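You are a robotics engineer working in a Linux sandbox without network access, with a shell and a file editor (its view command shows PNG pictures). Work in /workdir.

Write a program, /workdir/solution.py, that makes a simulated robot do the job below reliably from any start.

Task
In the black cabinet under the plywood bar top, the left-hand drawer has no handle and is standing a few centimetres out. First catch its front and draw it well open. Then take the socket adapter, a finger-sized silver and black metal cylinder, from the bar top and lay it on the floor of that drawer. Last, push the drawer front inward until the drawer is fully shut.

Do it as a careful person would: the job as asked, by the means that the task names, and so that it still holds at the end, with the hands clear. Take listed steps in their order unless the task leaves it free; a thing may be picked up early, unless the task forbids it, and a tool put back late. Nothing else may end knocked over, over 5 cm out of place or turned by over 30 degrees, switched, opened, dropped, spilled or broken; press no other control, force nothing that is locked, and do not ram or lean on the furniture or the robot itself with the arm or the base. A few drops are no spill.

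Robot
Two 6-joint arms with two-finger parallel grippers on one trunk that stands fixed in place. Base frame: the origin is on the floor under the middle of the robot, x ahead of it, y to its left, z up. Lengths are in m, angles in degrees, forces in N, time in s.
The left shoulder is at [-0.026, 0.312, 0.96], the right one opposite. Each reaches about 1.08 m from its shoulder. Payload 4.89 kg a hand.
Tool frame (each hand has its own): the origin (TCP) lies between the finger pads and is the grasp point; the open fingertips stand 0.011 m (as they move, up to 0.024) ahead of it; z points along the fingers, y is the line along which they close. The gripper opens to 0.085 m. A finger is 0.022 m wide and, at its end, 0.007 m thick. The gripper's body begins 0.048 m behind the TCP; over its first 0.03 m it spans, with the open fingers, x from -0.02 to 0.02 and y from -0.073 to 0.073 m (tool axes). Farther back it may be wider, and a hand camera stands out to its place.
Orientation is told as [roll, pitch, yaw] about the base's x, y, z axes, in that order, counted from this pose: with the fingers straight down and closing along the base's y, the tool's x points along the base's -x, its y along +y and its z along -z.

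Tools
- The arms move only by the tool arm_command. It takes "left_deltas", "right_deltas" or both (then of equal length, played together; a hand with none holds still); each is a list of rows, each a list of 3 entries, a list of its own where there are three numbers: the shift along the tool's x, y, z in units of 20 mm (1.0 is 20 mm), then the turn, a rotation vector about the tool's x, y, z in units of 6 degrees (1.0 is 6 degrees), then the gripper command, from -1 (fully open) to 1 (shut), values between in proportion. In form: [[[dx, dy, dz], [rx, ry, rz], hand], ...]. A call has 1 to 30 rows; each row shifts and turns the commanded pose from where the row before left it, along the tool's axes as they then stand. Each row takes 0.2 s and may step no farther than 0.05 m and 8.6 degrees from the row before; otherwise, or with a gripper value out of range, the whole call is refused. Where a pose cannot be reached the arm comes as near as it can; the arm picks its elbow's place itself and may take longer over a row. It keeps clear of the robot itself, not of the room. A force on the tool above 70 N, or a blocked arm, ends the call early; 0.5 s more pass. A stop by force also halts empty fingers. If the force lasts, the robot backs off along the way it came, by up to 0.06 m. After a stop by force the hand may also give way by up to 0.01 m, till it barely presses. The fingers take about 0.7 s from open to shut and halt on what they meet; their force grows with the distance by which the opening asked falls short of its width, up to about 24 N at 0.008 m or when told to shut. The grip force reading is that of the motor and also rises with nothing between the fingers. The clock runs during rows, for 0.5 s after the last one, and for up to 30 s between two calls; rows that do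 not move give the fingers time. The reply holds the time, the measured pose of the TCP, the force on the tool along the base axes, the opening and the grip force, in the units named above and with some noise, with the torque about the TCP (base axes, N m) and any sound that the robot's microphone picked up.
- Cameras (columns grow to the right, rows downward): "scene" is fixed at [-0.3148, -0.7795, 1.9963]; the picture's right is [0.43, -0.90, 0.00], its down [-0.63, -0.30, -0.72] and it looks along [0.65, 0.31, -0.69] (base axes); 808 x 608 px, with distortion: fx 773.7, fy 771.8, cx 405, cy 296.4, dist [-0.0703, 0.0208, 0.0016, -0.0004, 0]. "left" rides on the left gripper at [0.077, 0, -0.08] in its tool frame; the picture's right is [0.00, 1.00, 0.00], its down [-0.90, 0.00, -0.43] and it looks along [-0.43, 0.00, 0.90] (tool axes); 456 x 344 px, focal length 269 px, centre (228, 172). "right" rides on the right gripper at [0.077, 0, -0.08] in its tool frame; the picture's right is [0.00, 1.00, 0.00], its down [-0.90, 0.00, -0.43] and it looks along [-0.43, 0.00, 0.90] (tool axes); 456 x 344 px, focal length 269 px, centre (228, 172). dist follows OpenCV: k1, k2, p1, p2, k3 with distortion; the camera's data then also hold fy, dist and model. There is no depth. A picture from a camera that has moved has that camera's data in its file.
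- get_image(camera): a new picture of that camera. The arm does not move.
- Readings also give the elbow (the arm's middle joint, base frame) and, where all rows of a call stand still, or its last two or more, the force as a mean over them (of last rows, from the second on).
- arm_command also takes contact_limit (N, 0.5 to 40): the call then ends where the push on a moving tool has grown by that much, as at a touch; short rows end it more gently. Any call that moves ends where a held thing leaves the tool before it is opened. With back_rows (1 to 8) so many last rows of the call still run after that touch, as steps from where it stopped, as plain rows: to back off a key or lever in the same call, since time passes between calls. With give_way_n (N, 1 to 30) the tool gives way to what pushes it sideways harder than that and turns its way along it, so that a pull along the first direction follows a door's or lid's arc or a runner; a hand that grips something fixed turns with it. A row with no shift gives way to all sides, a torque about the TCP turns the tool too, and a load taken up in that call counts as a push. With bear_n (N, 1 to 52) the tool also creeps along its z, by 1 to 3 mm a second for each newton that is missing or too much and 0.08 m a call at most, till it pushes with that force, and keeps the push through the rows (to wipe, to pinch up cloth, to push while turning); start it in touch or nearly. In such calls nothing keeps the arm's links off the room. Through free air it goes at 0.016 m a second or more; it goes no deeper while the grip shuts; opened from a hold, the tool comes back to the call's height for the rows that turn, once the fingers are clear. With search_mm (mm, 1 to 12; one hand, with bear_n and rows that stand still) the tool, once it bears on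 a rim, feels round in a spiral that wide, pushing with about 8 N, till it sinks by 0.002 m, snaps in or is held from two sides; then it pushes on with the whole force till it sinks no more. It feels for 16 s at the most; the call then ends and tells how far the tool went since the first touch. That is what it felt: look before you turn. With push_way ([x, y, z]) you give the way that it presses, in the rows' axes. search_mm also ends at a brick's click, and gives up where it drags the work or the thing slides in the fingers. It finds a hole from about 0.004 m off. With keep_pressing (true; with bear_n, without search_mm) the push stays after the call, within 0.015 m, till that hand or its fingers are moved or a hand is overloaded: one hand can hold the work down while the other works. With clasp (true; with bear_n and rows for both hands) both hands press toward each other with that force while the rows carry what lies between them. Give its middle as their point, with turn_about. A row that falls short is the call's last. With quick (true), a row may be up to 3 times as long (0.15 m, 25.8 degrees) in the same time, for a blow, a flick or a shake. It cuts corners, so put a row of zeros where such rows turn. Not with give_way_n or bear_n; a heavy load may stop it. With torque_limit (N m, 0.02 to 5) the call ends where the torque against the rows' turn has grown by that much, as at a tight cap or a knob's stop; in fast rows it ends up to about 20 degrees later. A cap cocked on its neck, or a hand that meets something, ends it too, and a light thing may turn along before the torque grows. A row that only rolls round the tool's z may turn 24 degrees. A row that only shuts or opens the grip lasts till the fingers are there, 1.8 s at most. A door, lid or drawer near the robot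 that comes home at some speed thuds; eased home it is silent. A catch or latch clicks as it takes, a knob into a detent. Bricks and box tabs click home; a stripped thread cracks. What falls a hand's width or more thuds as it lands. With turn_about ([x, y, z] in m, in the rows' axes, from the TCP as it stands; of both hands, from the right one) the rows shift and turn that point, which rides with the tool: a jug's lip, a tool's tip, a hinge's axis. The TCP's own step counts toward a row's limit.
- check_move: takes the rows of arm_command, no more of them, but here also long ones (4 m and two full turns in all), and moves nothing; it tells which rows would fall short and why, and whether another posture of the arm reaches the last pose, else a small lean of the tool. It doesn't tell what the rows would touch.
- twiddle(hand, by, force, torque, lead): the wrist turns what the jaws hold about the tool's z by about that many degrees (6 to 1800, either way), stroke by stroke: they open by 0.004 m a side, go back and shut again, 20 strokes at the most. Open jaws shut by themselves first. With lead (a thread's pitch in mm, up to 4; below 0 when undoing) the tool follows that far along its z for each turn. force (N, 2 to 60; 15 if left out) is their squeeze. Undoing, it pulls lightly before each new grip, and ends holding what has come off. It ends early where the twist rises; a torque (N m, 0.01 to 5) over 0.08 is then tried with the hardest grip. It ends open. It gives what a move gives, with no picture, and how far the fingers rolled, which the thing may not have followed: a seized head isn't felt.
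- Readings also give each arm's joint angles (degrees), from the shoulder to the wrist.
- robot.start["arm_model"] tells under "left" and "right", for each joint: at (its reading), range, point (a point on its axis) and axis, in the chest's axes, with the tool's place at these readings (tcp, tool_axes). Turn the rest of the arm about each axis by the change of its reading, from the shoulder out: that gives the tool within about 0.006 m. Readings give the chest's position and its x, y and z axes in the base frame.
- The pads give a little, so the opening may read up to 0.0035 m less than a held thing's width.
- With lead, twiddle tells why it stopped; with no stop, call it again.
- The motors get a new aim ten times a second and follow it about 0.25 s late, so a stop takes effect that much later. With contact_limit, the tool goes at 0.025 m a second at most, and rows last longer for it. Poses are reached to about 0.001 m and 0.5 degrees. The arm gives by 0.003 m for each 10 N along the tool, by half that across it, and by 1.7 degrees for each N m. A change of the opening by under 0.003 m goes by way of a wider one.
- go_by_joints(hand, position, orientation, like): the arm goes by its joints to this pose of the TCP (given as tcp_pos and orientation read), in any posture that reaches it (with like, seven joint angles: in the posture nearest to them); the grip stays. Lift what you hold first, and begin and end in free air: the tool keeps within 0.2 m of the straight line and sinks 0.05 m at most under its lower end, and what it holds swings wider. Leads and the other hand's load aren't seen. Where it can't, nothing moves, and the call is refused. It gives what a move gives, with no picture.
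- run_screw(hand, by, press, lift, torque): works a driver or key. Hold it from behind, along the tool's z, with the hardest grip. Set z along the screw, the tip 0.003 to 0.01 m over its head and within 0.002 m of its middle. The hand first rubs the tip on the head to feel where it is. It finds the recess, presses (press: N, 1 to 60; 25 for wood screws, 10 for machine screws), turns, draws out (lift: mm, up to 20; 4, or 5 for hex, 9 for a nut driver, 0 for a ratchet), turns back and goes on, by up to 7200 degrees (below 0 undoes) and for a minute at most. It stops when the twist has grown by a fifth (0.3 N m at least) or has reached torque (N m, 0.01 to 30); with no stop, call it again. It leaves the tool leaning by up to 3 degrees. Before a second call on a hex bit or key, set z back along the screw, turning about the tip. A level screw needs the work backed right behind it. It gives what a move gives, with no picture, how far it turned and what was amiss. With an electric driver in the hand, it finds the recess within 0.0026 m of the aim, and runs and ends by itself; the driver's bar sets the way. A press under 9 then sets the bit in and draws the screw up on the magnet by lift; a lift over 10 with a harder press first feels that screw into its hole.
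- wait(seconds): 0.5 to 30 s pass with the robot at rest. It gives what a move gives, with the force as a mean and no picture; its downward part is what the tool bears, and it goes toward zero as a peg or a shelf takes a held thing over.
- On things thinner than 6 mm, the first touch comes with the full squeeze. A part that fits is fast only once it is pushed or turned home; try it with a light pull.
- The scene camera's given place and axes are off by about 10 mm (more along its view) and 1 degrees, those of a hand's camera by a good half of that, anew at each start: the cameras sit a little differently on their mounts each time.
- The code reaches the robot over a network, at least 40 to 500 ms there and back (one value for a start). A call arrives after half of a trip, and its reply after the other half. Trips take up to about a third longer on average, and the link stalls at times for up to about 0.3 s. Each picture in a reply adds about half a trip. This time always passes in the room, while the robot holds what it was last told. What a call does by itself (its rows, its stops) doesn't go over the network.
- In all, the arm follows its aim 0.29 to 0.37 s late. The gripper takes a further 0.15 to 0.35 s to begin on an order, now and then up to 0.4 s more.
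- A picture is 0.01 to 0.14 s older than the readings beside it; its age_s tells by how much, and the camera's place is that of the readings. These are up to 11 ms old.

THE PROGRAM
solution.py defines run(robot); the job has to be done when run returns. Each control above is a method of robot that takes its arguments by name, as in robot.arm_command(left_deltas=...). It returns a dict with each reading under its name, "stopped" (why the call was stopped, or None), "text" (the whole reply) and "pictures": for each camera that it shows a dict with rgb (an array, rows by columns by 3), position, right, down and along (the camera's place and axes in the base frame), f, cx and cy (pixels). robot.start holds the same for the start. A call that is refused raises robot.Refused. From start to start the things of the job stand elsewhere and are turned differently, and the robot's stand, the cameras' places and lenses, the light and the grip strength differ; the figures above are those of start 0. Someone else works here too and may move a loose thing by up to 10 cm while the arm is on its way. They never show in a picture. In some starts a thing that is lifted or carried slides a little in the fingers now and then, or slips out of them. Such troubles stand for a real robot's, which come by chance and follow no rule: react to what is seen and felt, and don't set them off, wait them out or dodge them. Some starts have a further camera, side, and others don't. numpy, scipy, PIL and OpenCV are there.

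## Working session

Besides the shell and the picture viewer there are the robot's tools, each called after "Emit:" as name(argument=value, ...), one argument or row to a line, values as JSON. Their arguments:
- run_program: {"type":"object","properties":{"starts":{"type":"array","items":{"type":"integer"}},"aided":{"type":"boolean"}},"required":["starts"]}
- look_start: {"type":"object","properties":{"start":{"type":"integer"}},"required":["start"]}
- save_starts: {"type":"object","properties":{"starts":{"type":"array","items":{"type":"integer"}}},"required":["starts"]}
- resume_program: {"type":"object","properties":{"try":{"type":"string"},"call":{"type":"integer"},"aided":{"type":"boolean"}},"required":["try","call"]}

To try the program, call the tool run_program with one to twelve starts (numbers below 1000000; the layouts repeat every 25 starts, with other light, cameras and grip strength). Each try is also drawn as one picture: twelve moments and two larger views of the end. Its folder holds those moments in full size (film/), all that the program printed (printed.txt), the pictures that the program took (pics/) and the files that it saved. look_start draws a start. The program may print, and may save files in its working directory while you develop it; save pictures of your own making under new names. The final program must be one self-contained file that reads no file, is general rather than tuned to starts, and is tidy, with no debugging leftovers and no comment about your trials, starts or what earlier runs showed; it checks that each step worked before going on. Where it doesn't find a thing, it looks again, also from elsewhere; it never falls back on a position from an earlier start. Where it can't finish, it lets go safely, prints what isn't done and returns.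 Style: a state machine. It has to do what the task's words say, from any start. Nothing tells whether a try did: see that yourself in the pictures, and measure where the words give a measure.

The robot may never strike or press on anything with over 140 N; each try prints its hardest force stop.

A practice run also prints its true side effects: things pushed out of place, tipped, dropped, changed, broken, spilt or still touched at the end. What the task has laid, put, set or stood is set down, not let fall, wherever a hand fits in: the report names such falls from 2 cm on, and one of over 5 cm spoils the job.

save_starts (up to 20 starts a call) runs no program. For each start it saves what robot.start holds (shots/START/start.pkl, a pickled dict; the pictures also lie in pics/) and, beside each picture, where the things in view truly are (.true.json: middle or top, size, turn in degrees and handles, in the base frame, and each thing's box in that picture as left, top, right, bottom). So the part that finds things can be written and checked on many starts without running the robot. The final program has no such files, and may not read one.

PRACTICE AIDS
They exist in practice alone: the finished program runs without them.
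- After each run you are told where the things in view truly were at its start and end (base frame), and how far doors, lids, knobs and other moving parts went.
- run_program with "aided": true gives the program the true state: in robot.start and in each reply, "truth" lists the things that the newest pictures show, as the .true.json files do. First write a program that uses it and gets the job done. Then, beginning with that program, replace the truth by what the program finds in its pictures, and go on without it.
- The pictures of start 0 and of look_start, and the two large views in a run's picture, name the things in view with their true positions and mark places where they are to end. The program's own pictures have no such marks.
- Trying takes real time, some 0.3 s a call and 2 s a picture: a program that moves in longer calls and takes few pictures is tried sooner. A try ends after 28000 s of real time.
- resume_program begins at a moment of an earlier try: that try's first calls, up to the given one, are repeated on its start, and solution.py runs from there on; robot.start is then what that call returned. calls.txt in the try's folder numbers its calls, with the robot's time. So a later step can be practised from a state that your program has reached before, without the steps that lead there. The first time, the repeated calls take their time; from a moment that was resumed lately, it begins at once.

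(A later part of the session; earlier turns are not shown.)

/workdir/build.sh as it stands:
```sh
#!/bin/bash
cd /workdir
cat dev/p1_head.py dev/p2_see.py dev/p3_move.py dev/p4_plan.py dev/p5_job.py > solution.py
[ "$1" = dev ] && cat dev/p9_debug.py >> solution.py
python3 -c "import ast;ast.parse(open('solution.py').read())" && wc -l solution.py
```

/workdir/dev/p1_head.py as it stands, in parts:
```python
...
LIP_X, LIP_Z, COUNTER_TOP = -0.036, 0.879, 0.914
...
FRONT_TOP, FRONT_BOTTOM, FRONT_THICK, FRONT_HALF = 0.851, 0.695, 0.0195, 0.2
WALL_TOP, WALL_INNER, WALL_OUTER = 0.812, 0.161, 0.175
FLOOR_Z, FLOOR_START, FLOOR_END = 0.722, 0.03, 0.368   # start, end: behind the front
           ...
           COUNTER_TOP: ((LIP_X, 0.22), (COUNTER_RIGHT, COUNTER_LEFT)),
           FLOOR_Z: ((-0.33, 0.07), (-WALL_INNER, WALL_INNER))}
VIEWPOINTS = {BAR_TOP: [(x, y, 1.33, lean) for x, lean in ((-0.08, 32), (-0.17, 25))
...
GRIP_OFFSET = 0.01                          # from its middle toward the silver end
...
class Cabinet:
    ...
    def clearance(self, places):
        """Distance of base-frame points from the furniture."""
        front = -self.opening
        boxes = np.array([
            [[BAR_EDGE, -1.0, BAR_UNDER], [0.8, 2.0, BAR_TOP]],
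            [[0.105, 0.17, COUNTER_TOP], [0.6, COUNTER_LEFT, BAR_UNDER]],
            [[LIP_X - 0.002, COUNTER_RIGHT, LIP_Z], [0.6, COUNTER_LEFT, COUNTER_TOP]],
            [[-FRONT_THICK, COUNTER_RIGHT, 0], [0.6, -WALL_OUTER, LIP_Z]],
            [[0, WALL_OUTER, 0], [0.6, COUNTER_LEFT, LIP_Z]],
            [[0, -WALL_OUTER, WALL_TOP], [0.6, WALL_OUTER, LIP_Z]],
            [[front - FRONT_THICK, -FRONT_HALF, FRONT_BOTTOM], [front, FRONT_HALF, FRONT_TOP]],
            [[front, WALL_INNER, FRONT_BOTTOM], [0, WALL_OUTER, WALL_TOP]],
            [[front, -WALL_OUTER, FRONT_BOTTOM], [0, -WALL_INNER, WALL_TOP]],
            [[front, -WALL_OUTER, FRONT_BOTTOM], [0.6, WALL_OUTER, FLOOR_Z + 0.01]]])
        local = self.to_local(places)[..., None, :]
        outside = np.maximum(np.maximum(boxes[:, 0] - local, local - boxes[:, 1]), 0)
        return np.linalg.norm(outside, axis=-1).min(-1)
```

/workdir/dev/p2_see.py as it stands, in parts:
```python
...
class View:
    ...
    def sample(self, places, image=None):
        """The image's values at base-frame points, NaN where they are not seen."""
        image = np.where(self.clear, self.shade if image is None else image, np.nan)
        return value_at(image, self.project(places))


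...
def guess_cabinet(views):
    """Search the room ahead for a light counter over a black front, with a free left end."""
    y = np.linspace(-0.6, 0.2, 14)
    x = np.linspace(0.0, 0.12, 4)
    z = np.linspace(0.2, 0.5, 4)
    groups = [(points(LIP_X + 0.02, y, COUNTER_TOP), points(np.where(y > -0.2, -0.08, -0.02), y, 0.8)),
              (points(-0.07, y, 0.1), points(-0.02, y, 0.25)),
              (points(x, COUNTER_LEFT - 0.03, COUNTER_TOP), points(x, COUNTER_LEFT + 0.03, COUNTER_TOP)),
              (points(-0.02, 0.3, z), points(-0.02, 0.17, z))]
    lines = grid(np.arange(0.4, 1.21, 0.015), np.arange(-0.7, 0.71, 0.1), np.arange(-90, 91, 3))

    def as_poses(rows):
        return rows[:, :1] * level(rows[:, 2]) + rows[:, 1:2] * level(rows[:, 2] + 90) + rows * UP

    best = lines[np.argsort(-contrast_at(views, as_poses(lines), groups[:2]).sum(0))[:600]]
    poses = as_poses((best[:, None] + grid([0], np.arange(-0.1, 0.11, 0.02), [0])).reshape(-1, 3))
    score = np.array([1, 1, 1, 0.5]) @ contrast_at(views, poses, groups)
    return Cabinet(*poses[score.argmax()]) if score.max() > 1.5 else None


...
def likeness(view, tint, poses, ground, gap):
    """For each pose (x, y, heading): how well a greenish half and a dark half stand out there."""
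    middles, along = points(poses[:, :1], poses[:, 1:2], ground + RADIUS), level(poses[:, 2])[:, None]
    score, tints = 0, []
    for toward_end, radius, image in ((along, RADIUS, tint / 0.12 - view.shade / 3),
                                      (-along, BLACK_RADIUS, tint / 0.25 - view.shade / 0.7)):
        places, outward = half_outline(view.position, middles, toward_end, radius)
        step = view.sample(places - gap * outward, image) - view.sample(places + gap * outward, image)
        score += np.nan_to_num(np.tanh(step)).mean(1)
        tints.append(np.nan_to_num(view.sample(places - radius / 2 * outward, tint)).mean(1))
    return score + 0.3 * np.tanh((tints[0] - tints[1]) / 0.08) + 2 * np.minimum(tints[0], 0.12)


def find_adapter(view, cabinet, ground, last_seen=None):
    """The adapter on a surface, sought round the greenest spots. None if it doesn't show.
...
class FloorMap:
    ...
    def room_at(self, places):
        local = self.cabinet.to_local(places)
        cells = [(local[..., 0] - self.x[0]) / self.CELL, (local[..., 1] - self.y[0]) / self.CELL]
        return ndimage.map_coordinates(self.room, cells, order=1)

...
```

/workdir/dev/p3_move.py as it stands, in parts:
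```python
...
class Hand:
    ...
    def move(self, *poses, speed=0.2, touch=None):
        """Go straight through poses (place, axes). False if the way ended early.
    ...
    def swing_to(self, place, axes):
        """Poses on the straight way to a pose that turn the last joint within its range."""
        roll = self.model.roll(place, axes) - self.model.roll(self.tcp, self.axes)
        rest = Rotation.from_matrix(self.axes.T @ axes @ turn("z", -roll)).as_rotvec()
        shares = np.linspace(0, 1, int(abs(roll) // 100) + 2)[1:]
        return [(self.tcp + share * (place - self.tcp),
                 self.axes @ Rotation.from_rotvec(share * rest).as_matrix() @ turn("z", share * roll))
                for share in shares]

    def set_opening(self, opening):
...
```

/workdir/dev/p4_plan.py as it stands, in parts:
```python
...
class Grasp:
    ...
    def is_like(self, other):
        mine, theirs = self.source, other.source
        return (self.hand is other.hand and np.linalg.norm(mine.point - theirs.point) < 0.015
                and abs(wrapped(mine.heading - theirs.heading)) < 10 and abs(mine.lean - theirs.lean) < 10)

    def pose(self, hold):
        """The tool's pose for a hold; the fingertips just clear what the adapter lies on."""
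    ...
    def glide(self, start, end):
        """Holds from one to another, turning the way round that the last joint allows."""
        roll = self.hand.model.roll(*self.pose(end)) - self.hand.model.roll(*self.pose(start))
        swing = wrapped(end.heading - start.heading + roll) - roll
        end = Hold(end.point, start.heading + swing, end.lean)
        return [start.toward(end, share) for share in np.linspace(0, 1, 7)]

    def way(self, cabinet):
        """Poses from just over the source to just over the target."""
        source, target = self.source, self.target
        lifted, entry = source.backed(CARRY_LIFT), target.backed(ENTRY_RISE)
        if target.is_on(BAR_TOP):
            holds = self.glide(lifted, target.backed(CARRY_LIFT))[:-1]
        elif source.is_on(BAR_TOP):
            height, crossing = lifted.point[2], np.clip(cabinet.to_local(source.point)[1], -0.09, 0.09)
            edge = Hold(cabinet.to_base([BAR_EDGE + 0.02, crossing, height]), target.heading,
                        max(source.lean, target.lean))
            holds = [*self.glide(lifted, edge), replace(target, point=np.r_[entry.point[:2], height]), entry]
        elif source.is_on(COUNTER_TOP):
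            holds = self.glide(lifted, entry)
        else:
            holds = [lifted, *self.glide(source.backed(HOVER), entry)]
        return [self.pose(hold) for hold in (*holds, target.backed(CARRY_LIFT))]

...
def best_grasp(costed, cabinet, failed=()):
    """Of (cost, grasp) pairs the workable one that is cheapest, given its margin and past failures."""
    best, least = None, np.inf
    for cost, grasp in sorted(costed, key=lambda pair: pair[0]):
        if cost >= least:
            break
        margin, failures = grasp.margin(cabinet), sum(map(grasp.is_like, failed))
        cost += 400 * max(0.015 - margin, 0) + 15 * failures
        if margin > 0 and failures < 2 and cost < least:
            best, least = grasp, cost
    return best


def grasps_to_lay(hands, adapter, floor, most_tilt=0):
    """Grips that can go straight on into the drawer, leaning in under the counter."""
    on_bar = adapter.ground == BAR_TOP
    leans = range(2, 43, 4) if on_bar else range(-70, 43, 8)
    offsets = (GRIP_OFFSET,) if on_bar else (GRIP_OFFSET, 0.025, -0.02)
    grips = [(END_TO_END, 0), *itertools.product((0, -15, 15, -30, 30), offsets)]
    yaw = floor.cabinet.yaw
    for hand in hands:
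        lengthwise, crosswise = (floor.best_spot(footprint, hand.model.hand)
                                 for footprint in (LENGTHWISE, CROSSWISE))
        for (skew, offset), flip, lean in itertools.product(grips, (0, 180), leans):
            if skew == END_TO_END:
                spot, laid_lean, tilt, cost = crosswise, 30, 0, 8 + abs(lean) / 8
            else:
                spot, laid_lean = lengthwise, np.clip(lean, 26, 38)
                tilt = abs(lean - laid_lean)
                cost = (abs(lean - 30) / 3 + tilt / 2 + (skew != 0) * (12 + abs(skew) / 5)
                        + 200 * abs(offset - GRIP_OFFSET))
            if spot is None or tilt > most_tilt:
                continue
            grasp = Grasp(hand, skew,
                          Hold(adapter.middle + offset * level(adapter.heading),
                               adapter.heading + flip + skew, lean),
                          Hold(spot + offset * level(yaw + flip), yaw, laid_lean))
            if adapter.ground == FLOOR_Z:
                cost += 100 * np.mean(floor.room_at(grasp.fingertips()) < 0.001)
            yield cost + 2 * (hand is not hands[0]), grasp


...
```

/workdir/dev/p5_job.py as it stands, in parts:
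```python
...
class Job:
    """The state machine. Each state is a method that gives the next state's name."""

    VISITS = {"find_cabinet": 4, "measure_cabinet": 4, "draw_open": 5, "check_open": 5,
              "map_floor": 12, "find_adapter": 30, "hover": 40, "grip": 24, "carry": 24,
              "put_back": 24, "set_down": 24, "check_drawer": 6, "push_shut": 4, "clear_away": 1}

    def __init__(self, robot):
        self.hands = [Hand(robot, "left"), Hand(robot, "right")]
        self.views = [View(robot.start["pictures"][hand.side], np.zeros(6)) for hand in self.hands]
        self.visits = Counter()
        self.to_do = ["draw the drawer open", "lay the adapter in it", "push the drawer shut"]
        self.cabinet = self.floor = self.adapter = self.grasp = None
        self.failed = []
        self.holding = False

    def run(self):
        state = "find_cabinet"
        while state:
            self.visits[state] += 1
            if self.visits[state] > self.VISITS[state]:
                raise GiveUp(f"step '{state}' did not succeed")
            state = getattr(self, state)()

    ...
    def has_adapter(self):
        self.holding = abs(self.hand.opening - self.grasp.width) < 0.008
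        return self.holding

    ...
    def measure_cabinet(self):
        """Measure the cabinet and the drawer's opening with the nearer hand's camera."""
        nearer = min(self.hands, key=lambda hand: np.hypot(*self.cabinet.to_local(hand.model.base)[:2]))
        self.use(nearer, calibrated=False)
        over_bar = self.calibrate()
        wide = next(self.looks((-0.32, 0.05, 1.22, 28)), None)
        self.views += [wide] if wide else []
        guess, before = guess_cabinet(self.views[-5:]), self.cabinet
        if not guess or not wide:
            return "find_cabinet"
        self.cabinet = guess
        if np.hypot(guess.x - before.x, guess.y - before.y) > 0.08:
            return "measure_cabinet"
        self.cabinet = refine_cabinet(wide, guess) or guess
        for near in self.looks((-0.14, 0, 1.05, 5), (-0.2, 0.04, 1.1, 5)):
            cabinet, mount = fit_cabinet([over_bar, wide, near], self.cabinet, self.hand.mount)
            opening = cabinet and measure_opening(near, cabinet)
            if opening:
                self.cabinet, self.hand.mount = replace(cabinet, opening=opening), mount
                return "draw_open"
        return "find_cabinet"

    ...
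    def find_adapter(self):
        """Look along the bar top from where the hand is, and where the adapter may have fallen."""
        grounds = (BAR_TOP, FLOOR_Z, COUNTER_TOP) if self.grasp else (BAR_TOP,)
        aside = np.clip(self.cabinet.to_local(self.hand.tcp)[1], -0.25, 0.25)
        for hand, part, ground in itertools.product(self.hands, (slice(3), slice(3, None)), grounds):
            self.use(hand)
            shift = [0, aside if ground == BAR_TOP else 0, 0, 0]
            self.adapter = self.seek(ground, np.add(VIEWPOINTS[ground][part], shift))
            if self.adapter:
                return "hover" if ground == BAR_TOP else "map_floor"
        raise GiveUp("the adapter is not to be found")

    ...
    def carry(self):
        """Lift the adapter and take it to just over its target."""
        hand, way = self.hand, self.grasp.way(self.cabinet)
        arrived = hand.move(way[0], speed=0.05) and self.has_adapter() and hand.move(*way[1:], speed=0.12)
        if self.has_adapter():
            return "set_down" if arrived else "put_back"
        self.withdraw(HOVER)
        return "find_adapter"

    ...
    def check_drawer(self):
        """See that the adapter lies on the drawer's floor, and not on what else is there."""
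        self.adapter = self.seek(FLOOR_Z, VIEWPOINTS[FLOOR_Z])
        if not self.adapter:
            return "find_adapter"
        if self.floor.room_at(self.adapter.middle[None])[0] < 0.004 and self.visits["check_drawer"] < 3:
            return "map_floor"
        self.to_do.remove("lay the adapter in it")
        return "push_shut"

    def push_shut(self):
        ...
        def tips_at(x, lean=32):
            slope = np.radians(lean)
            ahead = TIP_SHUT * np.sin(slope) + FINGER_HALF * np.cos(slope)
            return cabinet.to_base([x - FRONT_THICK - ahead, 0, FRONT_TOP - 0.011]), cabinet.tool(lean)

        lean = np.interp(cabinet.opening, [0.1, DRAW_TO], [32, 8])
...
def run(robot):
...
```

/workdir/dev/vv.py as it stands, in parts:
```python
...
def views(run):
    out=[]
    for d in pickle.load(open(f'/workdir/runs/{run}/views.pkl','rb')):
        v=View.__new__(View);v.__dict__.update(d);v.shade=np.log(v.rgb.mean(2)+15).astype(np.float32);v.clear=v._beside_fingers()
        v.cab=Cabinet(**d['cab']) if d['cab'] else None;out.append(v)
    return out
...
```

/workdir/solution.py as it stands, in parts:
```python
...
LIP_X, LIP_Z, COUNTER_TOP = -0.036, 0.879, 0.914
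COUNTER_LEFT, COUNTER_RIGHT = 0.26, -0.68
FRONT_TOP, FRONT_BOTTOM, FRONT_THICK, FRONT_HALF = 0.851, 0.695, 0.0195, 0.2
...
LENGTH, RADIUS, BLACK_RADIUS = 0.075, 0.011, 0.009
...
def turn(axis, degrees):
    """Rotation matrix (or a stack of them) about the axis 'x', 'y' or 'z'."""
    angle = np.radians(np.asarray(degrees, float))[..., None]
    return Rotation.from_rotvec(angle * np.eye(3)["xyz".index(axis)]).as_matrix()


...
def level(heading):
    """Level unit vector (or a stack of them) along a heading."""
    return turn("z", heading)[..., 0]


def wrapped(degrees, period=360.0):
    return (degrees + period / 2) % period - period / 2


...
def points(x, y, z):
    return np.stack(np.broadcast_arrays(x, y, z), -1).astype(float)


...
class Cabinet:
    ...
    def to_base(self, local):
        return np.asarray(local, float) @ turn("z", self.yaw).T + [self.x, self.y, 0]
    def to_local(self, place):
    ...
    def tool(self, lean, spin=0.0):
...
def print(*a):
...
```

```bash
cd /workdir && ls dev && ls && cat dev/t13.py && cat dev/t16.py && cat dev/t18.py && cat dev/sm.py && cat dev/p9_debug.py dev/p9_drop.py
```

```text
ba.py
bak
cal.pkl
det.py
dl.py
ds.pkl
ds.py
ex1.py
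ex2.py
ex3.py
ex4.py
f1.py
lib.py
mont.py
p1_head.py
p2_old.py
p2_see.py
p3_move.py
p4_plan.py
p5_job.py
p9_debug.py
p9_drop.py
r11.pkl
sm.py
t.py
t1.py
t10.py
t11.py
t12.py
t13.py
t14.py
t15.py
t16.py
t17.py
t18.py
t19.py
t2.py
t3.py
t4.py
t5.py
t6.py
t7.py
t8.py
t9.py
util.py
vv.py
xs.py
build.sh
dev
pics
runs
shots
solution.py
start0
exec(open('dev/vv.py').read())
from util import load
from t1 import truecab
from multiprocessing import Pool
class R: pass
V=views('011_start16');r=R();r.start=load(1)[0]
F0=FloorMap(V[4],V[4].cab)
def setup(s):
    T=Cabinet(**truecab(load(s)[1]).__dict__);T.opening=F0.cabinet.opening
    F=FloorMap.__new__(FloorMap);F.__dict__.update(F0.__dict__);F.cabinet=T
    hands=[Hand(r,'left'),Hand(r,'right')]
    return T,F,(hands[::-1] if T.y<0 else hands)
def desc(g): return g and '%s skew %d lean %d>%d'%(g.hand.side[0],g.skew,g.source.lean,g.target.lean)
def plan(hands,ad,F):
    for kind,c in (('lay',grasps_to_lay(hands,ad,F)),('fetch',grasps_to_fetch(hands,ad,F)),('tilt',grasps_to_lay(hands,ad,F,26))):
        g=best_grasp(c,F.cabinet)
        if g: return kind,g
    return 'none',None
def lay(s):
    T,F,hands=setup(s);a=[x for x in load(s)[1] if 'adapter' in x['name']][0];t=time.process_time()
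    k,g=plan(hands,Adapter(np.array(a['centre']),a['yaw']+180,BAR_TOP),F)
    return s,k,desc(g),g and round(float(g.margin(T)),3),round(time.process_time()-t,1)
def fallen(k):
    g=np.random.default_rng(k);T,F,hands=setup(g.integers(25));t=time.process_time()
    if k%2: z=COUNTER_TOP;p=[g.uniform(-.01,.12),g.uniform(-.25,.14)]
    else: z=FLOOR_Z;p=[g.uniform(-.29,.03),g.uniform(-.125,.125)]
    h=g.uniform(0,360);kind,G=plan(hands,Adapter(T.to_base([*p,z+RADIUS]),h+T.yaw,z),F)
    return z,np.round(p,2).tolist(),round(wrapped(h,180)),kind,desc(G),round(time.process_time()-t,1)
if __name__=='__main__':
  with Pool(2) as P:
    if 'l' in sys.argv[1]:
        for x in P.map(lay,range(25)): print(*x)
    if 'f' in sys.argv[1]:
        res=P.map(fallen,range(120));print(Counter((x[0],x[3]) for x in res),max(x[-1] for x in res));print(Counter(x[4] and x[4].split('lean')[1].split('>')[1] for x in res))
        for x in sorted(res,key=lambda x:x[:2]):
            if x[3]=='none': print(*x[:3],end=' | ')
# scores and errors of all sightings in given runs
exec(open('dev/vv.py').read())
import re
from util import load
from multiprocessing import Pool
src=open('dev/p2_see.py').read();src=src[src.index('def find_adapter'):src.index('# What the adapter and')]
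exec(re.sub(r'best, most = None, .*','best, most = None, 0',src).replace('    return best','    return best, most').replace('        return None','        return None, 0'))
def one(run):
    s=int(run.split('start')[1]);V=views(run);L=open(f'runs/{run}/log.txt').read().split('\n');st=None;out=[];carried=False
    a=[x for x in load(s%25)[1] if 'adapter' in x['name']][0];P=np.array(a['centre'])
    for i,l in enumerate(L):
        if l.startswith('== '): st=l[3:];carried|=st=='carry'
        if l.startswith('    find_adapter'):
            k=int(L[i-1].split()[1]);g=FLOOR_Z if st=='check_drawer' else BAR_TOP
            r,sc=find_adapter(V[k],V[k].cab,g);e=''
            if r and not carried and np.linalg.norm(r.middle-P)<0.02:
                h=a['yaw']+180;e='(%.0f,%.0f,%.0f)'%(1e3*(r.middle-P)@level(h),1e3*(r.middle-P)@level(h+90),wrapped(r.heading-h))
            out.append(f'{st[0]}{k}:{sc:.2f}{e}')
    return run[4:]+' '+' '.join(out)
with Pool(2) as P: print('\n'.join(P.map(one,sorted(x.split('/')[1] for a in sys.argv[1:] for x in glob.glob(f'runs/{a}*')))))
exec(open('dev/t13.py').read().split("if __name__")[0])
def moved(k):
    g=np.random.default_rng(k);s=k%25;T,F,hands=setup(s);a=[x for x in load(s)[1] if 'adapter' in x['name']][0]
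    while True:
        p=np.array(a['centre'])+g.uniform(0.03,0.1)*level(g.uniform(0,360))
        if T.to_local(p)[0]>0.08: break
    h=a['yaw']+180+g.uniform(-35,35);kind,G=plan(hands,Adapter(p,h,BAR_TOP),F)
    return s,p.round(2).tolist(),T.to_local(p)[:2].round(2).tolist(),round(wrapped(h,180)),kind,desc(G)
if __name__=='__main__':
    V=views('019_start66');v=V[28];c=v.cab
    for px in (245,272):
        ray=v.axes@np.r_[(np.array([228,px])-v.centre)/v.f,1];o=c.to_local(v.position);rr=ray@turn('z',c.yaw)
        print(px,[(x,round(float(o[2]+(x-o[0])/rr[0]*rr[2]),4)) for x in (-0.036,0,0.019)])
    print('back',c.to_local(v.on_plane([228,198],FLOOR_Z)))
    with Pool(2) as P: res=P.map(moved,range(200))
    print(Counter(x[4] for x in res))
    for x in res:
        if x[4] in('none','tilt'): print(x)
import sys,glob,re
AB=dict(find_cabinet='F',measure_cabinet='M',draw_open='D',check_open='c',map_floor='m',find_adapter='a',hover='h',grip='g',carry='C',put_back='B',set_down='s',check_drawer='k',push_shut='P',clear_away='.')
for d in sorted(glob.glob(f'/workdir/runs/{sys.argv[1]}*')):
    L=open(d+'/log.txt').read().split('\n');seq='';notes=[];st=None;land=False
    for l in L:
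        if l.startswith('== '): st=l[3:];seq+=AB[st]
        m=re.search(r'at \[(.*?)\] F \[(.*?)\] w (\S+)',l)
        if m:
            p=[round(float(x),3) for x in m.group(1).split()];F=max(abs(float(x)) for x in m.group(2).split(','))
            if 'left the tool' in l: notes.append(f'SLIP{p}');land=True
            elif 'stopped' in l and st not in ('set_down','push_shut'): notes.append(f'stop:{st}{p}')
            if 'heard' in l: notes.append(st+':'+l[l.index('heard')+7:-2])
            if F>8: notes.append(f'F{F}:{st}')
            if st=='set_down' and ' 3 at' in l[5:]: notes.append('z%.3f w%s%s'%(p[2],m.group(3),'' if 'stopped' in l else ' NOTOUCH'))
            if st=='push_shut' and ' 10 at' in l[5:]: notes.append('x%.4f'%p[0])
        if 'None' in l: notes.append('None:'+l.split()[0][:12])
        if 'Hold(' in l: notes.append(' '.join(l.split()[:2])[0]+l.split()[1]+'/'+re.findall(r'lean=(?:np.int64\()?(-?\d+)',l)[0])
    print(d.split('/')[-1][4:],seq,' '.join(notes),'' if L[-2].startswith('Done') else L[-2])


# DEV ONLY
import pickle, time as _time
np.set_printoptions(precision=4, suppress=True, linewidth=200)
_J = {}
_log = open('log.txt', 'w')
_print = print
def print(*a):
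    if str(a[0]).startswith(('Done', 'Stopped', 'Not done', 'The adapter')): _print(*a)
    _log.write(' '.join(map(str, a)).replace('np.float64', '') + '\n'); _log.flush()
def _wrap():
    for name in Job.VISITS:
        def mk(f, name):
            def g(self):
                _J['job'] = self
                print('==', name)
                r = f(self)
                if name in ('find_cabinet', 'measure_cabinet', 'check_open', 'push_shut'): print('   ', self.cabinet)
                if name == 'hover' and self.grasp:
                    g_ = self.grasp; print('   ', g_.hand.side, g_.skew, g_.source, g_.target, self.cabinet.to_local(g_.target.point))
                return r
            return g
        setattr(Job, name, mk(getattr(Job, name), name))
    send = Hand._send
    def _send(self, rows, **o):
        ok = send(self, rows, **o); r = _J['reply']; c = _J['job'].cabinet
        print('  ', self.side[0], len(rows), o.get('contact_limit', ''), 'at', c.to_local(self.tcp) if c else self.tcp, 'F', r[self.side + '_ft_force'], 'w', self.opening, 't', r['time_s'], (r['stopped'] or '')[:110], r.get('sound') or r.get('sounds') or '', [l for l in r['text'].split('\n') if 'sound' in l or 'short' in l or 'heard' in l] or '')
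        if _J['job'].holding and len(rows) > 3: self.look()
        return ok
    Hand._send = _send
    read = Hand._read
    def _read(self, reply):
        _J['reply'] = reply; read(self, reply)
    Hand._read = _read
    look = Hand.look
    def _look(self):
        v = look(self); _J.setdefault('views', []).append(dict(v.__dict__, cab=dict(_J['job'].cabinet.__dict__) if _J['job'].cabinet else None, shade=None, clear=None)); print('   view', len(_J['views']) - 1); return v
    Hand.look = _look
    for name in ('find_adapter', 'fit_mount', 'measure_opening', 'refine_cabinet', 'guess_cabinet', 'fit_cabinet'):
        def mk(f, name):
            def g(*a):
                t = _time.process_time(); r = f(*a); print('   ', name, r, '%.1fs' % (_time.process_time() - t)); return r
            return g
        globals()[name] = mk(globals()[name], name)
_wrap()
_run = run
def run(robot):
    try: _run(robot)
    finally: pickle.dump(_J.get('views'), open('views.pkl', 'wb'))


# DEV ONLY: let the first carry into the drawer lose the adapter on the way
_carry = Job.carry
def _drop_carry(self):
    if _J.get('dropped') or self.grasp.target.point[2] > BAR_TOP:
        return _carry(self)
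    rng = np.random.default_rng(int(self.hand.robot.start['pictures']['left']['rgb'].sum()))
    x_drop = rng.choice(DROP_XS) + rng.uniform(-0.01, 0.01)
    hand = self.hand; send = Hand._send
    def _send(h, rows, **o):
        if len(rows) > 10:
            tcp, axes = h.tcp.copy(), h.axes.copy(); hit = None
            for i, row in enumerate(rows):
                tcp += axes @ row[0] * 0.02; axes = axes @ Rotation.from_rotvec(np.array(row[1]) * 6, degrees=True).as_matrix()
                if self.cabinet.to_local(tcp)[0] < x_drop: hit = i; break
            if hit is not None:
                _J['dropped'] = True; print('   DROP at', x_drop, 'row', hit)
                rows = rows[:hit] + [[r[0], r[1], -1.0] for r in rows[hit:hit + 5]]
                if len(rows) > 30: send(h, rows[:-20], **o); rows = rows[-20:]
                send(h, rows, **o); send(h, h._still(3)); return False
        return send(h, rows, **o)
    Hand._send = _send
    try: r = _carry(self)
    finally: Hand._send = send
    if COLLECT and _J.get('dropped'):
        for v in self.looks((-0.1, 0, 1.12, 30), (-0.1, 0.15, 1.12, 30), (-0.1, -0.15, 1.12, 30), (-0.12, 0, 1.0, 30), *VIEWPOINTS[FLOOR_Z], (-0.2, 0, 0.92, 0), (-0.14, 0.03, 0.88, 30)): pass
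        raise GiveUp('collected')
    return r
Job.carry = _drop_carry
```

```bash
cd /workdir && cat dev/vv.py && ./build.sh dev && time python3 dev/t13.py f
cp dev/p1_head.py dev/bak/p1_head_v3.py; cp dev/p4_plan.py dev/bak/p4_plan_v3.py; cp dev/p5_job.py dev/bak/p5_job_v3.py; cp dev/p2_see.py dev/bak/p2_see_v3.py
python3 - <<'E'
import re
s=open('dev/p1_head.py').read()
s=s.replace("WALL_TOP, WALL_INNER, WALL_OUTER = 0.812, 0.161, 0.175","WALL_TOP, WALL_INNER, WALL_OUTER, RAIL_UNDER = 0.812, 0.161, 0.175, 0.834")
s=s.replace("[[0, -WALL_OUTER, WALL_TOP], [0.6, WALL_OUTER, LIP_Z]],","[[0, -WALL_OUTER, RAIL_UNDER], [0.6, WALL_OUTER, LIP_Z]],")
s=s.replace("FLOOR_Z: ((-0.33, 0.07)","FLOOR_Z: ((-0.33, 0.11)")
open('dev/p1_head.py','w').write(s)
s=open('dev/p4_plan.py').read()
s=s.replace("range(-70, 43, 8)","range(-70, 51, 8)").replace("(GRIP_OFFSET, 0.025, -0.02)","(GRIP_OFFSET, 0.028, -0.025)")
open('dev/p4_plan.py','w').write(s)
E
./build.sh dev; echo; time python3 dev/t13.py f
```

```text
import sys,time,pickle,glob;sys.path.insert(0,'/workdir/dev')
exec(''.join(open(f'/workdir/dev/{p}.py').read() for p in ('p1_head','p2_see','p3_move','p4_plan')))
np.set_printoptions(precision=4,suppress=True,linewidth=180)
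def views(run):
    out=[]
    for d in pickle.load(open(f'/workdir/runs/{run}/views.pkl','rb')):
        v=View.__new__(View);v.__dict__.update(d);v.shade=np.log(v.rgb.mean(2)+15).astype(np.float32);v.clear=v._beside_fingers()
        v.cab=Cabinet(**d['cab']) if d['cab'] else None;out.append(v)
    return out
def onbar(c):
    def f(p): x=c.to_local(p)[...,0];return (x>BAR_EDGE+0.008)&(x<BAR_BACK)
    return f
def crop(v,p,r=40,s=4,img=None):
    u,w=np.int32(v.project(np.array(p)));im=np.pad(v.rgb if img is None else img,((r+200,r+200),(r+200,r+200),(0,0)))
    u=np.clip(u,-190,640);w=np.clip(w,-190,530)
    return cv2.resize(im[w+200:w+200+2*r,u+200:u+200+2*r,::-1],None,fx=s,fy=s,interpolation=cv2.INTER_NEAREST)
1161 solution.py
Counter({(0.722, 'lay'): 50, (0.914, 'lay'): 44, (0.914, 'none'): 11, (0.722, 'none'): 6, (0.914, 'tilt'): 5, (0.722, 'tilt'): 4}) 2.9
Counter({'34': 41, '30': 31, '26': 22, None: 17, '38': 9})
0.722 [-0.02, -0.11] -75 | 0.722 [-0.01, 0.11] -18 | 0.722 [0.01, -0.08] 65 | 0.722 [0.01, -0.06] 78 | 0.722 [0.03, -0.05] -76 | 0.722 [0.03, 0.05] 80 | 0.914 [0.09, -0.2] -62 | 0.914 [0.1, -0.16] 83 | 0.914 [0.1, -0.12] 16 | 0.914 [0.1, -0.05] -77 | 0.914 [0.1, 0.04] -61 | 0.914 [0.1, 0.07] -86 | 0.914 [0.11, -0.19] -18 | 0.914 [0.11, 0.05] 81 | 0.914 [0.11, 0.07] -75 | 0.914 [0.12, -0.21] 2 | 0.914 [0.12, -0.17] 2 | 1161 solution.py

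Counter({(0.722, 'lay'): 51, (0.914, 'lay'): 45, (0.914, 'tilt'): 8, (0.914, 'none'): 7, (0.722, 'none'): 6, (0.722, 'tilt'): 3}) 2.8
Counter({'34': 43, '30': 32, '26': 21, None: 13, '38': 11})
0.722 [-0.02, -0.11] -75 | 0.722 [-0.01, 0.11] -18 | 0.722 [0.01, -0.08] 65 | 0.722 [0.01, -0.06] 78 | 0.722 [0.03, -0.05] -76 | 0.722 [0.03, 0.05] 80 | 0.914 [0.1, -0.16] 83 | 0.914 [0.1, -0.05] -77 | 0.914 [0.1, 0.04] -61 | 0.914 [0.1, 0.07] -86 | 0.914 [0.11, 0.05] 81 | 0.914 [0.11, 0.07] -75 | 0.914 [0.12, -0.21] 2 | 
real	0m53.613s
user	1m25.918s
sys	0m3.800s

real	0m52.500s
user	1m24.412s
sys	0m3.320s
```

```bash
cd /workdir && cp dev/bak/p4_plan_v3.py dev/p4_plan.py && ./build.sh dev && ls runs/019_start66 && cat runs/019_start66/printed.txt && python3 dev/sm.py 019 && python3 dev/sm.py 018; ls runs | cut -c1-3 | uniq -c
```

```text
1161 solution.py
calls.txt
film
film.png
log.txt
pics
printed.txt
solution.py
views.pkl
The adapter fell into the drawer and can't be taken up to be laid afresh.
Not done: lay the adapter in it.
start62 FMDcmahgCskP. l90/38 z0.743 w0.0749 x-0.0410 
start63 FMDcmahgCskP. l0/38 z0.750 w0.0219 x-0.0410 
start64 FMDcmahgCskP. r90/34 z0.743 w0.0745 x-0.0400 
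start65 FMDcmahgCskP. r0/34 z0.752 w0.0214 x-0.0400 
start66 FMDcmahgCahgCamhP. l0/34 SLIP[0.095, 0.22, 1.132] l0/34 SLIP[-0.169, 0.063, 1.082] carry:thud None:find_adapter None:find_adapter None:find_adapter None:find_adapter None:find_adapter None:find_adapter None:find_adapter None:find_adapter None:find_adapter None:find_adapter None:find_adapter None:find_adapter None:find_adapter None:find_adapter None:find_adapter None:find_adapter None:find_adapter None:find_adapter x-0.0410 Not done: lay the adapter in it.
start67 FMDcmahgCskP. r90/42 z0.742 w0.075 x-0.0410 
start68 FMDcmahgahgCskP. l90/-48 None:find_adapter l0/34 z0.752 w0.0204 x-0.0390 
start69 FMDcmahghgCskP. l90/42 l90/30 z0.742 w0.0759 x-0.0410 
start70 FMDcmahghgCskP. r90/30 r90/22 z0.742 w0.0758 x-0.0420 
start71 FMDcmahgCskP. l90/34 z0.743 w0.0756 x-0.0400 
start72 FMDcmahgCskP. l90/26 z0.741 w0.0752 x-0.0410 
start73 FMDcmahgCsahgCskP. r30/42 z1.107 w0.0211 r0/30 z0.750 w0.0204 x-0.0410 
start50 FMDcmahgCskP. r0/30 z0.749 w0.0221 x-0.0400 
start51 FMDcmahgCskP. l90/34 z0.746 w0.0747 x-0.0420 
start52 FMMDcmahgCskP. r0/38 z0.749 w0.022 x-0.0410 
start53 FMDcmahgCskP. l0/38 z0.748 w0.0217 x-0.0410 
start54 FMDcmahgahgCsahgCskP. l-20/54 None:find_adapter l-20/60 z1.104 w0.0205 l0/30 z0.750 w0.0204 x-0.0400 
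start55 FMDcmahgCahgCahgCahgCskP. r0/30 SLIP[0.076, -0.111, 1.13] r0/30 SLIP[0.131, -0.185, 1.133] r0/30 SLIP[0.033, -0.09, 1.13] r0/30 z0.750 w0.0203 x-0.0420 
start56 FMDcmahgCskP. None:find_adapter r90/34 z0.742 w0.0749 NOTOUCH x-0.0400 
start57 FMDcmahgCskP. l0/38 z0.748 w0.0219 NOTOUCH x-0.0400 
start58 FMDcmahgCskP. r0/38 z0.750 w0.0222 x-0.0420 
start59 FMDcmahgCskP. l90/38 z0.742 w0.0759 x-0.0410 
start60 FMMDcmahgCsahgCskP. l0/42 z1.107 w0.0217 l0/34 z0.749 w0.0202 NOTOUCH push_shut:thud x-0.0400 
start61 FMDcmahgCskP. l0/30 z0.749 w0.0218 x-0.0400 
      1 003
      1 004
      1 005
      2 006
      2 007
      8 008
     12 009
      1 010
     12 011
     12 012
     10 013
      4 014
      4 015
      6 016
      4 017
     12 018
     12 019
```

```bash
cd /workdir && for r in 018_start60 018_start61 018_start59; do echo $r; sed -n '/== push_shut/,$p' runs/$r/log.txt | cut -c1-260; done; grep -l "thud" runs/*/log.txt | while read f; do awk -v f=$f '/^== /{s=$2} /thud/{print f, s}' $f; done | grep -v carry
```

```text
018_start60
== push_shut
   l 9  at [-0.4054  0.0012  0.9711] F [0.3, 0.7, 0.8] w 0.0852 t 147.5   
   l 3  at [-0.4053  0.0012  0.9711] F [0.5, 0.4, 0.0] w 0.0002 t 149.9   
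   l 7  at [-0.4053  0.0004  0.8901] F [0.2, 0.8, 0.0] w 0.0002 t 152.1   
   l 4 5 at [-0.4048 -0.0006  0.839 ] F [0.1, 0.0, -0.5] w 0.0002 t 155.3   
   l 12 15 at [-0.0576 -0.0014  0.8403] F [-3.4, 1.8, 0.8] w 0.0002 t 170.5   
   l 29 10 at [-0.0403  0.0006  0.8402] F [-0.9, -0.2, -0.6] w 0.0002 t 175.1 stopped in row 20 (left hand): the force on the tool changed by as much as was asked; the commanded pose now l  ['heard: thud']
   l 5  at [-0.0697  0.0006  0.8404] F [0.4, -0.3, 0.2] w 0.0002 t 176.9   
   l 10  at [-0.1527  0.0015  0.9713] F [-0.7, 0.0, -0.2] w 0.0002 t 179.7   
   l 3  at [-0.1526  0.0015  0.9712] F [-0.9, -0.4, -0.8] w 0.0848 t 182.1   
    Cabinet(x=(0.7664706240909354), y=(0.18412184907752022), yaw=(-0.04144450465424305), opening=0.0)
== clear_away
   l 16  at [-0.4663  0.3153  1.3002] F [0.2, 0.4, -0.5] w 0.0848 t 186.1   
Done: the adapter lies in the drawer, and the drawer is shut.
018_start61
== push_shut
   l 9  at [-0.4068  0.0003  0.9698] F [-0.6, -0.5, 0.2] w 0.0851 t 95.6   
   l 3  at [-0.4067  0.0002  0.9698] F [0.3, 0.5, 0.5] w 0.0 t 97.9   
   l 6  at [-0.4075 -0.0001  0.8906] F [0.9, -0.1, -0.5] w 0.0 t 99.8   
   l 4 5 at [-0.407  -0.0002  0.84  ] F [-0.2, 0.6, 0.3] w 0.0 t 103.0   
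   l 12 15 at [-0.058   0.0001  0.8387] F [-3.2, 0.4, 0.6] w 0.0 t 118.1   
   l 30 10 at [-0.0398 -0.0001  0.8389] F [-0.2, -0.1, 0.2] w 0.0 t 122.8 stopped in row 21 (left hand): the force on the tool changed by as much as was asked; the commanded pose now l  
   l 5  at [-0.0692 -0.0002  0.8395] F [-0.1, 0.2, 0.2] w 0.0 t 124.5   
   l 10  at [-0.1505 -0.0003  0.968 ] F [-0.8, 0.1, 0.4] w 0.0 t 127.2   
   l 3  at [-0.1505 -0.0003  0.9679] F [0.2, -1.1, -0.5] w 0.085 t 129.3   
    Cabinet(x=(0.7158565339962002), y=(0.185415517179959), yaw=(0.07933700029860329), opening=0.0)
== clear_away
   l 16  at [-0.4148  0.3147  1.303 ] F [0.2, 0.1, -0.1] w 0.085 t 133.3   
Done: the adapter lies in the drawer, and the drawer is shut.
018_start59
== push_shut
   l 9  at [-0.4058  0.0015  0.9724] F [1.1, -0.4, 0.2] w 0.0851 t 97.9   
   l 3  at [-0.4058  0.0016  0.9725] F [-0.2, -0.2, -0.7] w 0.0 t 100.3   
   l 7  at [-0.4049  0.0003  0.8888] F [0.0, -0.4, -0.1] w 0.0 t 102.5   
   l 4 5 at [-0.4039  0.0004  0.84  ] F [0.5, 0.2, -0.4] w 0.0 t 105.7   
   l 12 15 at [-0.0592 -0.0008  0.8363] F [-3.7, -0.5, -0.8] w 0.0 t 120.7   
   l 31 10 at [-0.0414 -0.0017  0.8402] F [-2.0, -0.5, 0.1] w 0.0 t 125.2 stopped in row 19 (left hand): the force on the tool changed by as much as was asked; the commanded pose now l  
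   l 6  at [-0.0703 -0.002   0.8409] F [-0.6, -0.4, 0.2] w 0.0 t 127.2   
   l 10  at [-0.1519 -0.0023  0.969 ] F [0.9, -0.4, -0.1] w 0.0 t 130.1   
   l 3  at [-0.1519 -0.0023  0.9689] F [0.1, -0.6, 0.4] w 0.0852 t 132.2   
    Cabinet(x=(0.7175192024830699), y=(0.08475950295644046), yaw=(0.12244797594544131), opening=0.0)
== clear_away
   l 17  at [-0.4192  0.4163  1.3017] F [0.1, 1.3, -0.4] w 0.0852 t 136.5   
Done: the adapter lies in the drawer, and the drawer is shut.
runs/009_start11/log.txt push_shut
runs/009_start14/log.txt push_shut
runs/011_start23/log.txt push_shut
runs/011_start25/log.txt push_shut
runs/011_start4/log.txt push_shut
runs/018_start60/log.txt push_shut
```

```bash
cd /workdir && ./build.sh && python3 - <<'E'
import ast,re,collections
src=open('solution.py').read();t=ast.parse(src)
names=collections.Counter(re.findall(r'[A-Za-z_]\w*',src))
defs=set()
for n in ast.walk(t):
    if isinstance(n,(ast.FunctionDef,ast.ClassDef)): defs.add(n.name)
    if isinstance(n,ast.Name) and isinstance(n.ctx,ast.Store): defs.add(n.id)
    if isinstance(n,ast.Attribute) and isinstance(n.ctx,ast.Store): defs.add(n.attr)
    if isinstance(n,ast.arg): defs.add(n.arg)
    if isinstance(n,(ast.Import,ast.ImportFrom)):
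        for a in n.names: defs.add(a.asname or a.name)
print('once:',[d for d in defs if names[d]<2])
# locals stored but never loaded
for f in ast.walk(t):
    if isinstance(f,ast.FunctionDef):
        st={n.id for n in ast.walk(f) if isinstance(n,ast.Name) and isinstance(n.ctx,ast.Store)}|{a.arg for a in f.args.args}
        ld={n.id for n in ast.walk(f) if isinstance(n,ast.Name) and isinstance(n.ctx,ast.Load)}
        u=st-ld-{'_','self'}
        if u: print(f.name,u)
print([(i+1,len(l)) for i,l in enumerate(src.split('\n')) if len(l)>100])
print(re.findall(r'.*(?:open\(|pickle|truth|trial|DEV|debug).*',src))
E
python3 -m pyflakes solution.py 2>&1 | head; grep -n "#" solution.py | cut -c1-170
```

```text
1111 solution.py
once: []
[(324, 103), (326, 105), (390, 102), (395, 102), (598, 102), (659, 107), (687, 103), (690, 109), (709, 103), (913, 104), (983, 101), (1028, 106), (1063, 104), (1076, 103)]
['    def draw_open(self):', '    def check_open(self):']
python3.13: No module named pyflakes
18:# Sizes of the furniture, in the cabinet frame.
24:FLOOR_Z, FLOOR_START, FLOOR_END = 0.722, 0.03, 0.368   # start, end: behind the front
26:FREE_ABOVE, FREE_BEFORE = 1.16, -0.12    # the hand is free above this z, or short of this x
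28:# The surfaces that the adapter may lie on, by their height: how far they extend in x and y,
29:# where to look at them from (x, y, z, lean), and the likeness that tells it from their clutter.
40:# The adapter.
42:GRIP_OFFSET = 0.01                          # from its middle toward the silver end
43:END_TO_END = 90                             # the hand's skew for a grip on its two ends
44:TIP_GAP = 0.002                             # left under the fingertips when it is gripped
47:# The hand, in the tool frame.
59:# ---------------------------------------------------------------- geometry
137:# ---------------------------------------------------------------- seeing
439:# What the adapter and the opened fingers cover when it is laid down, in the cabinet's axes.
474:# ---------------------------------------------------------------- moving
612:# ---------------------------------------------------------------- grasp planning
643:    skew: float       # of the hand against the adapter, which turns into line; or END_TO_END
784:# ---------------------------------------------------------------- the job
817:    # -- helpers
898:    # -- states
```

```bash
cd /workdir && python3 - <<'E'
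def sub(path, pairs):
    s=open(path).read()
    for a,b in pairs:
        assert s.count(a)==1,(path,a,s.count(a))
        s=s.replace(a,b)
    open(path,'w').write(s)
sub('dev/p2_see.py',[
("""    groups = [(points(LIP_X + 0.02, y, COUNTER_TOP), points(np.where(y > -0.2, -0.08, -0.02), y, 0.8)),
              (points(-0.07, y, 0.1), points(-0.02, y, 0.25)),
              (points(x, COUNTER_LEFT - 0.03, COUNTER_TOP), points(x, COUNTER_LEFT + 0.03, COUNTER_TOP)),
              (points(-0.02, 0.3, z), points(-0.02, 0.17, z))]
""","""    fronts = np.where(y > -0.2, -0.08, -0.02)
    groups = [(points(LIP_X + 0.02, y, COUNTER_TOP), points(fronts, y, 0.8)),
              (points(-0.07, y, 0.1), points(-0.02, y, 0.25)),
              (points(x, COUNTER_LEFT - 0.03, COUNTER_TOP),
               points(x, COUNTER_LEFT + 0.03, COUNTER_TOP)),
              (points(-0.02, 0.3, z), points(-0.02, 0.17, z))]
"""),
("""    middles, along = points(poses[:, :1], poses[:, 1:2], ground + RADIUS), level(poses[:, 2])[:, None]
""","""    middles = points(poses[:, :1], poses[:, 1:2], ground + RADIUS)
    along = level(poses[:, 2])[:, None]
"""),
("""        step = view.sample(places - gap * outward, image) - view.sample(places + gap * outward, image)
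        score += np.nan_to_num(np.tanh(step)).mean(1)
""","""        inside, outside = (view.sample(places + way * outward, image) for way in (-gap, gap))
        score += np.nan_to_num(np.tanh(inside - outside)).mean(1)
"""),
])
sub('dev/p3_move.py',[
("""                 self.axes @ Rotation.from_rotvec(share * rest).as_matrix() @ turn("z", share * roll))
""","""                 self.axes @ Rotation.from_rotvec(share * rest).as_matrix()
                 @ turn("z", share * roll))
"""),
])
sub('dev/p4_plan.py',[
("""                and abs(wrapped(mine.heading - theirs.heading)) < 10 and abs(mine.lean - theirs.lean) < 10)
""","""                and abs(wrapped(mine.heading - theirs.heading)) < 10
                and abs(mine.lean - theirs.lean) < 10)
"""),
("""            height, crossing = lifted.point[2], np.clip(cabinet.to_local(source.point)[1], -0.09, 0.09)
""","""            height = lifted.point[2]
            crossing = np.clip(cabinet.to_local(source.point)[1], -0.09, 0.09)
"""),
("""            holds = [*self.glide(lifted, edge), replace(target, point=np.r_[entry.point[:2], height]), entry]
""","""            over_entry = replace(target, point=np.r_[entry.point[:2], height])
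            holds = [*self.glide(lifted, edge), over_entry, entry]
"""),
('''    """Of (cost, grasp) pairs the workable one that is cheapest, given its margin and past failures."""
''','''    """Of (cost, grasp) pairs the cheapest workable one, given its margin and past failures."""
'''),
])
sub('dev/p5_job.py',[
('''    """The state machine. Each state is a method that gives the next state's name."""
''','''    """The state machine. Each state is a method that gives the next state's name.

    find_cabinet > measure_cabinet > draw_open > check_open > map_floor > find_adapter > hover
    > grip > carry > set_down > check_drawer > push_shut > clear_away

    A state whose check fails leads back to an earlier one; VISITS limits how often.
    """
'''),
("""        nearer = min(self.hands, key=lambda hand: np.hypot(*self.cabinet.to_local(hand.model.base)[:2]))
""","""        nearer = min(self.hands,
                     key=lambda hand: np.hypot(*self.cabinet.to_local(hand.model.base)[:2]))
"""),
("""        for hand, part, ground in itertools.product(self.hands, (slice(3), slice(3, None)), grounds):
""","""        parts = slice(3), slice(3, None)
        for hand, part, ground in itertools.product(self.hands, parts, grounds):
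"""),
("""        arrived = hand.move(way[0], speed=0.05) and self.has_adapter() and hand.move(*way[1:], speed=0.12)
""","""        arrived = (hand.move(way[0], speed=0.05) and self.has_adapter()
                   and hand.move(*way[1:], speed=0.12))
"""),
("""        if self.floor.room_at(self.adapter.middle[None])[0] < 0.004 and self.visits["check_drawer"] < 3:
""","""        on_clutter = self.floor.room_at(self.adapter.middle[None])[0] < 0.004
        if on_clutter and self.visits["check_drawer"] < 3:
"""),
("""            return cabinet.to_base([x - FRONT_THICK - ahead, 0, FRONT_TOP - 0.011]), cabinet.tool(lean)
""","""            place = cabinet.to_base([x - FRONT_THICK - ahead, 0, FRONT_TOP - 0.011])
            return place, cabinet.tool(lean)
"""),
])
E
./build.sh && awk 'length>100' solution.py; python3 dev/t16.py 018 | cut -c1-200
```

```text
1129 solution.py
start50 f5:1.82(-2,1,-3) h6:1.88(-1,1,-1) g7:1.88(-2,1,-1) c11:1.88
start51 f5:2.32(-2,3,-1) h6:2.29(-2,2,-1) g7:2.11(-0,4,3) c11:2.36
start52 f7:2.41(0,1,-1) h8:2.03(-2,0,-0) g9:1.91(-3,-0,-1) c13:2.22
start53 f5:2.11(-0,2,-1) h6:1.91(2,0,0) g7:1.79(4,-0,0) c11:2.09
start54 f5:2.05(-0,-2,-1) h6:1.96(-2,-0,-1) g7:1.74 f8:1.87 h9:1.66 g10:1.90 f14:1.95 h15:1.91 g16:1.77 c20:1.98
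start55 f5:1.96(-5,6,-2) h6:1.75(-1,2,-2) g7:2.00(-2,1,-1) f10:2.19 h11:2.06 g12:1.88 f14:2.22 h15:2.04 g16:1.86 f19:2.16 h20:1.98 g21:1.87 c25:2.29
start56 f5:1.39(-5,0,2) f6:2.02(-3,0,2) h7:2.21(-1,0,-1) g8:2.17(-1,-0,-2) c12:2.14
start57 f5:1.81(-0,-1,-0) h6:2.10(0,-1,0) g7:1.85(0,-1,-0) c11:2.09
start58 f5:2.13(-2,-1,-2) h7:1.95(-2,-0,-1) g8:1.99(-2,-0,-1) c12:2.07
start59 f5:1.71(-1,2,-0) h6:2.27(-1,1,0) g7:2.29(-1,2,3) c11:2.32
start60 f7:1.80(2,-1,-1) h8:1.90(2,1,-1) g9:1.77(2,2,-1) f13:2.03 h14:1.96 g15:1.95 c19:1.86
start61 f5:2.28(1,-1,-0) h6:2.01(-0,0,-0) g7:1.98(-1,1,-0) c11:2.32
```

```bash
cd /workdir && cat > dev/t20.py <<'E'
exec(open('dev/t16.py').read().split('def one')[0])
def one(run):
    V=views(run);L=open(f'runs/{run}/log.txt').read().split('\n');i=L.index('== map_floor')
    k=[int(l.split()[1]) for l in L[i:i+6] if l.startswith('   view')][0]
    r,sc=find_adapter(V[k],V[k].cab,FLOOR_Z)
    return '%s %.2f %s'%(run[9:],sc,r and V[k].cab.to_local(r.middle)[:2].round(2))
with Pool(2) as P: print(' | '.join(P.map(one,sorted(x.split('/')[1] for a in ('018','019') for x in glob.glob(f'runs/{a}*')))))
V=views('019_start66')
for k in range(12,len(V)):
    c=V[k].cab;p=c.to_local(V[k].position)
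    r,sc=find_adapter(V[k],c,FLOOR_Z);print(k,p.round(2),'%.2f'%sc,r and c.to_local(r.middle)[:2].round(3))
E
python3 dev/t20.py
```

```text
50 0.67 [-0.28 -0.16] | 51 0.89 [-0.14  0.06] | 52 0.88 [-0.14  0.09] | 53 0.72 [-0.29  0.06] | 54 0.58 [-0.09 -0.06] | 55 0.72 [-0.26  0.1 ] | 56 0.55 [-0.13 -0.02] | 57 0.92 [-0.09 -0.05] | 58 0.95 [-0.14  0.06] | 59 1.05 [-0.29  0.09] | 60 0.57 [-0.26  0.13] | 61 0.96 [-0.22  0.09] | 62 0.69 [-0.26  0.13] | 63 0.73 [-0.29  0.06] | 64 0.58 [-0.29  0.1 ] | 65 0.64 [-0.3  -0.15] | 66 0.56 [-0.26  0.11] | 67 0.82 [-0.29  0.05] | 68 0.88 [-0.27  0.13] | 69 0.70 [-0.26  0.13] | 70 0.74 [-0.22 -0.07] | 71 0.73 [-0.29  0.09] | 72 0.57 [-0.11 -0.06] | 73 0.69 [-0.29  0.09]
12 [0.02 0.31 1.16] 0.41 [-0.025 -0.022]
13 [-0.28  0.06  1.11] 1.70 [0.079 0.062]
14 [-0.19  0.06  1.36] 0.89 [ 0.136 -0.142]
15 [-0.19 -0.09  1.36] 0.94 [ 0.139 -0.075]
16 [-0.19  0.21  1.36] 0.38 [0.1   0.119]
17 [-0.25 -0.    1.18] 0.75 [-0.235  0.055]
18 [-0.27  0.04  1.1 ] 1.68 [0.078 0.062]
19 [-0.26 -0.04  1.09] 1.67 [0.076 0.061]
20 [-0.21 -0.    1.15] 0.39 [ 0.114 -0.147]
21 [-0.21  0.15  1.15] 0.38 [ 0.018 -0.17 ]
22 [-0.21 -0.15  1.15] 0.45 [0.036 0.018]
23 [-0.19  0.36  1.36] 0.00 None
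24 [-0.27  0.06  1.37] 0.54 [ 0.104 -0.162]
25 [-0.28 -0.09  1.37] 0.57 [ 0.104 -0.102]
26 [-0.27  0.21  1.37] 0.55 [ 0.113 -0.179]
27 [-0.28  0.36  1.37] 0.67 [0.002 0.176]
28 [-0.25 -0.    0.94] 1.60 [0.081 0.063]
29 [-0.21 -0.35  1.15] 0.54 [ 0.107 -0.135]
30 [-0.16 -0.2   1.25] 0.75 [ 0.08  -0.042]
31 [-0.19 -0.08  1.36] 1.06 [ 0.15  -0.075]
32 [-0.25  0.01  1.17] 0.68 [-0.284  0.089]
33 [-0.26  0.05  1.09] 1.87 [0.084 0.066]
34 [-0.25  0.01  1.17] 0.65 [-0.284  0.089]
```

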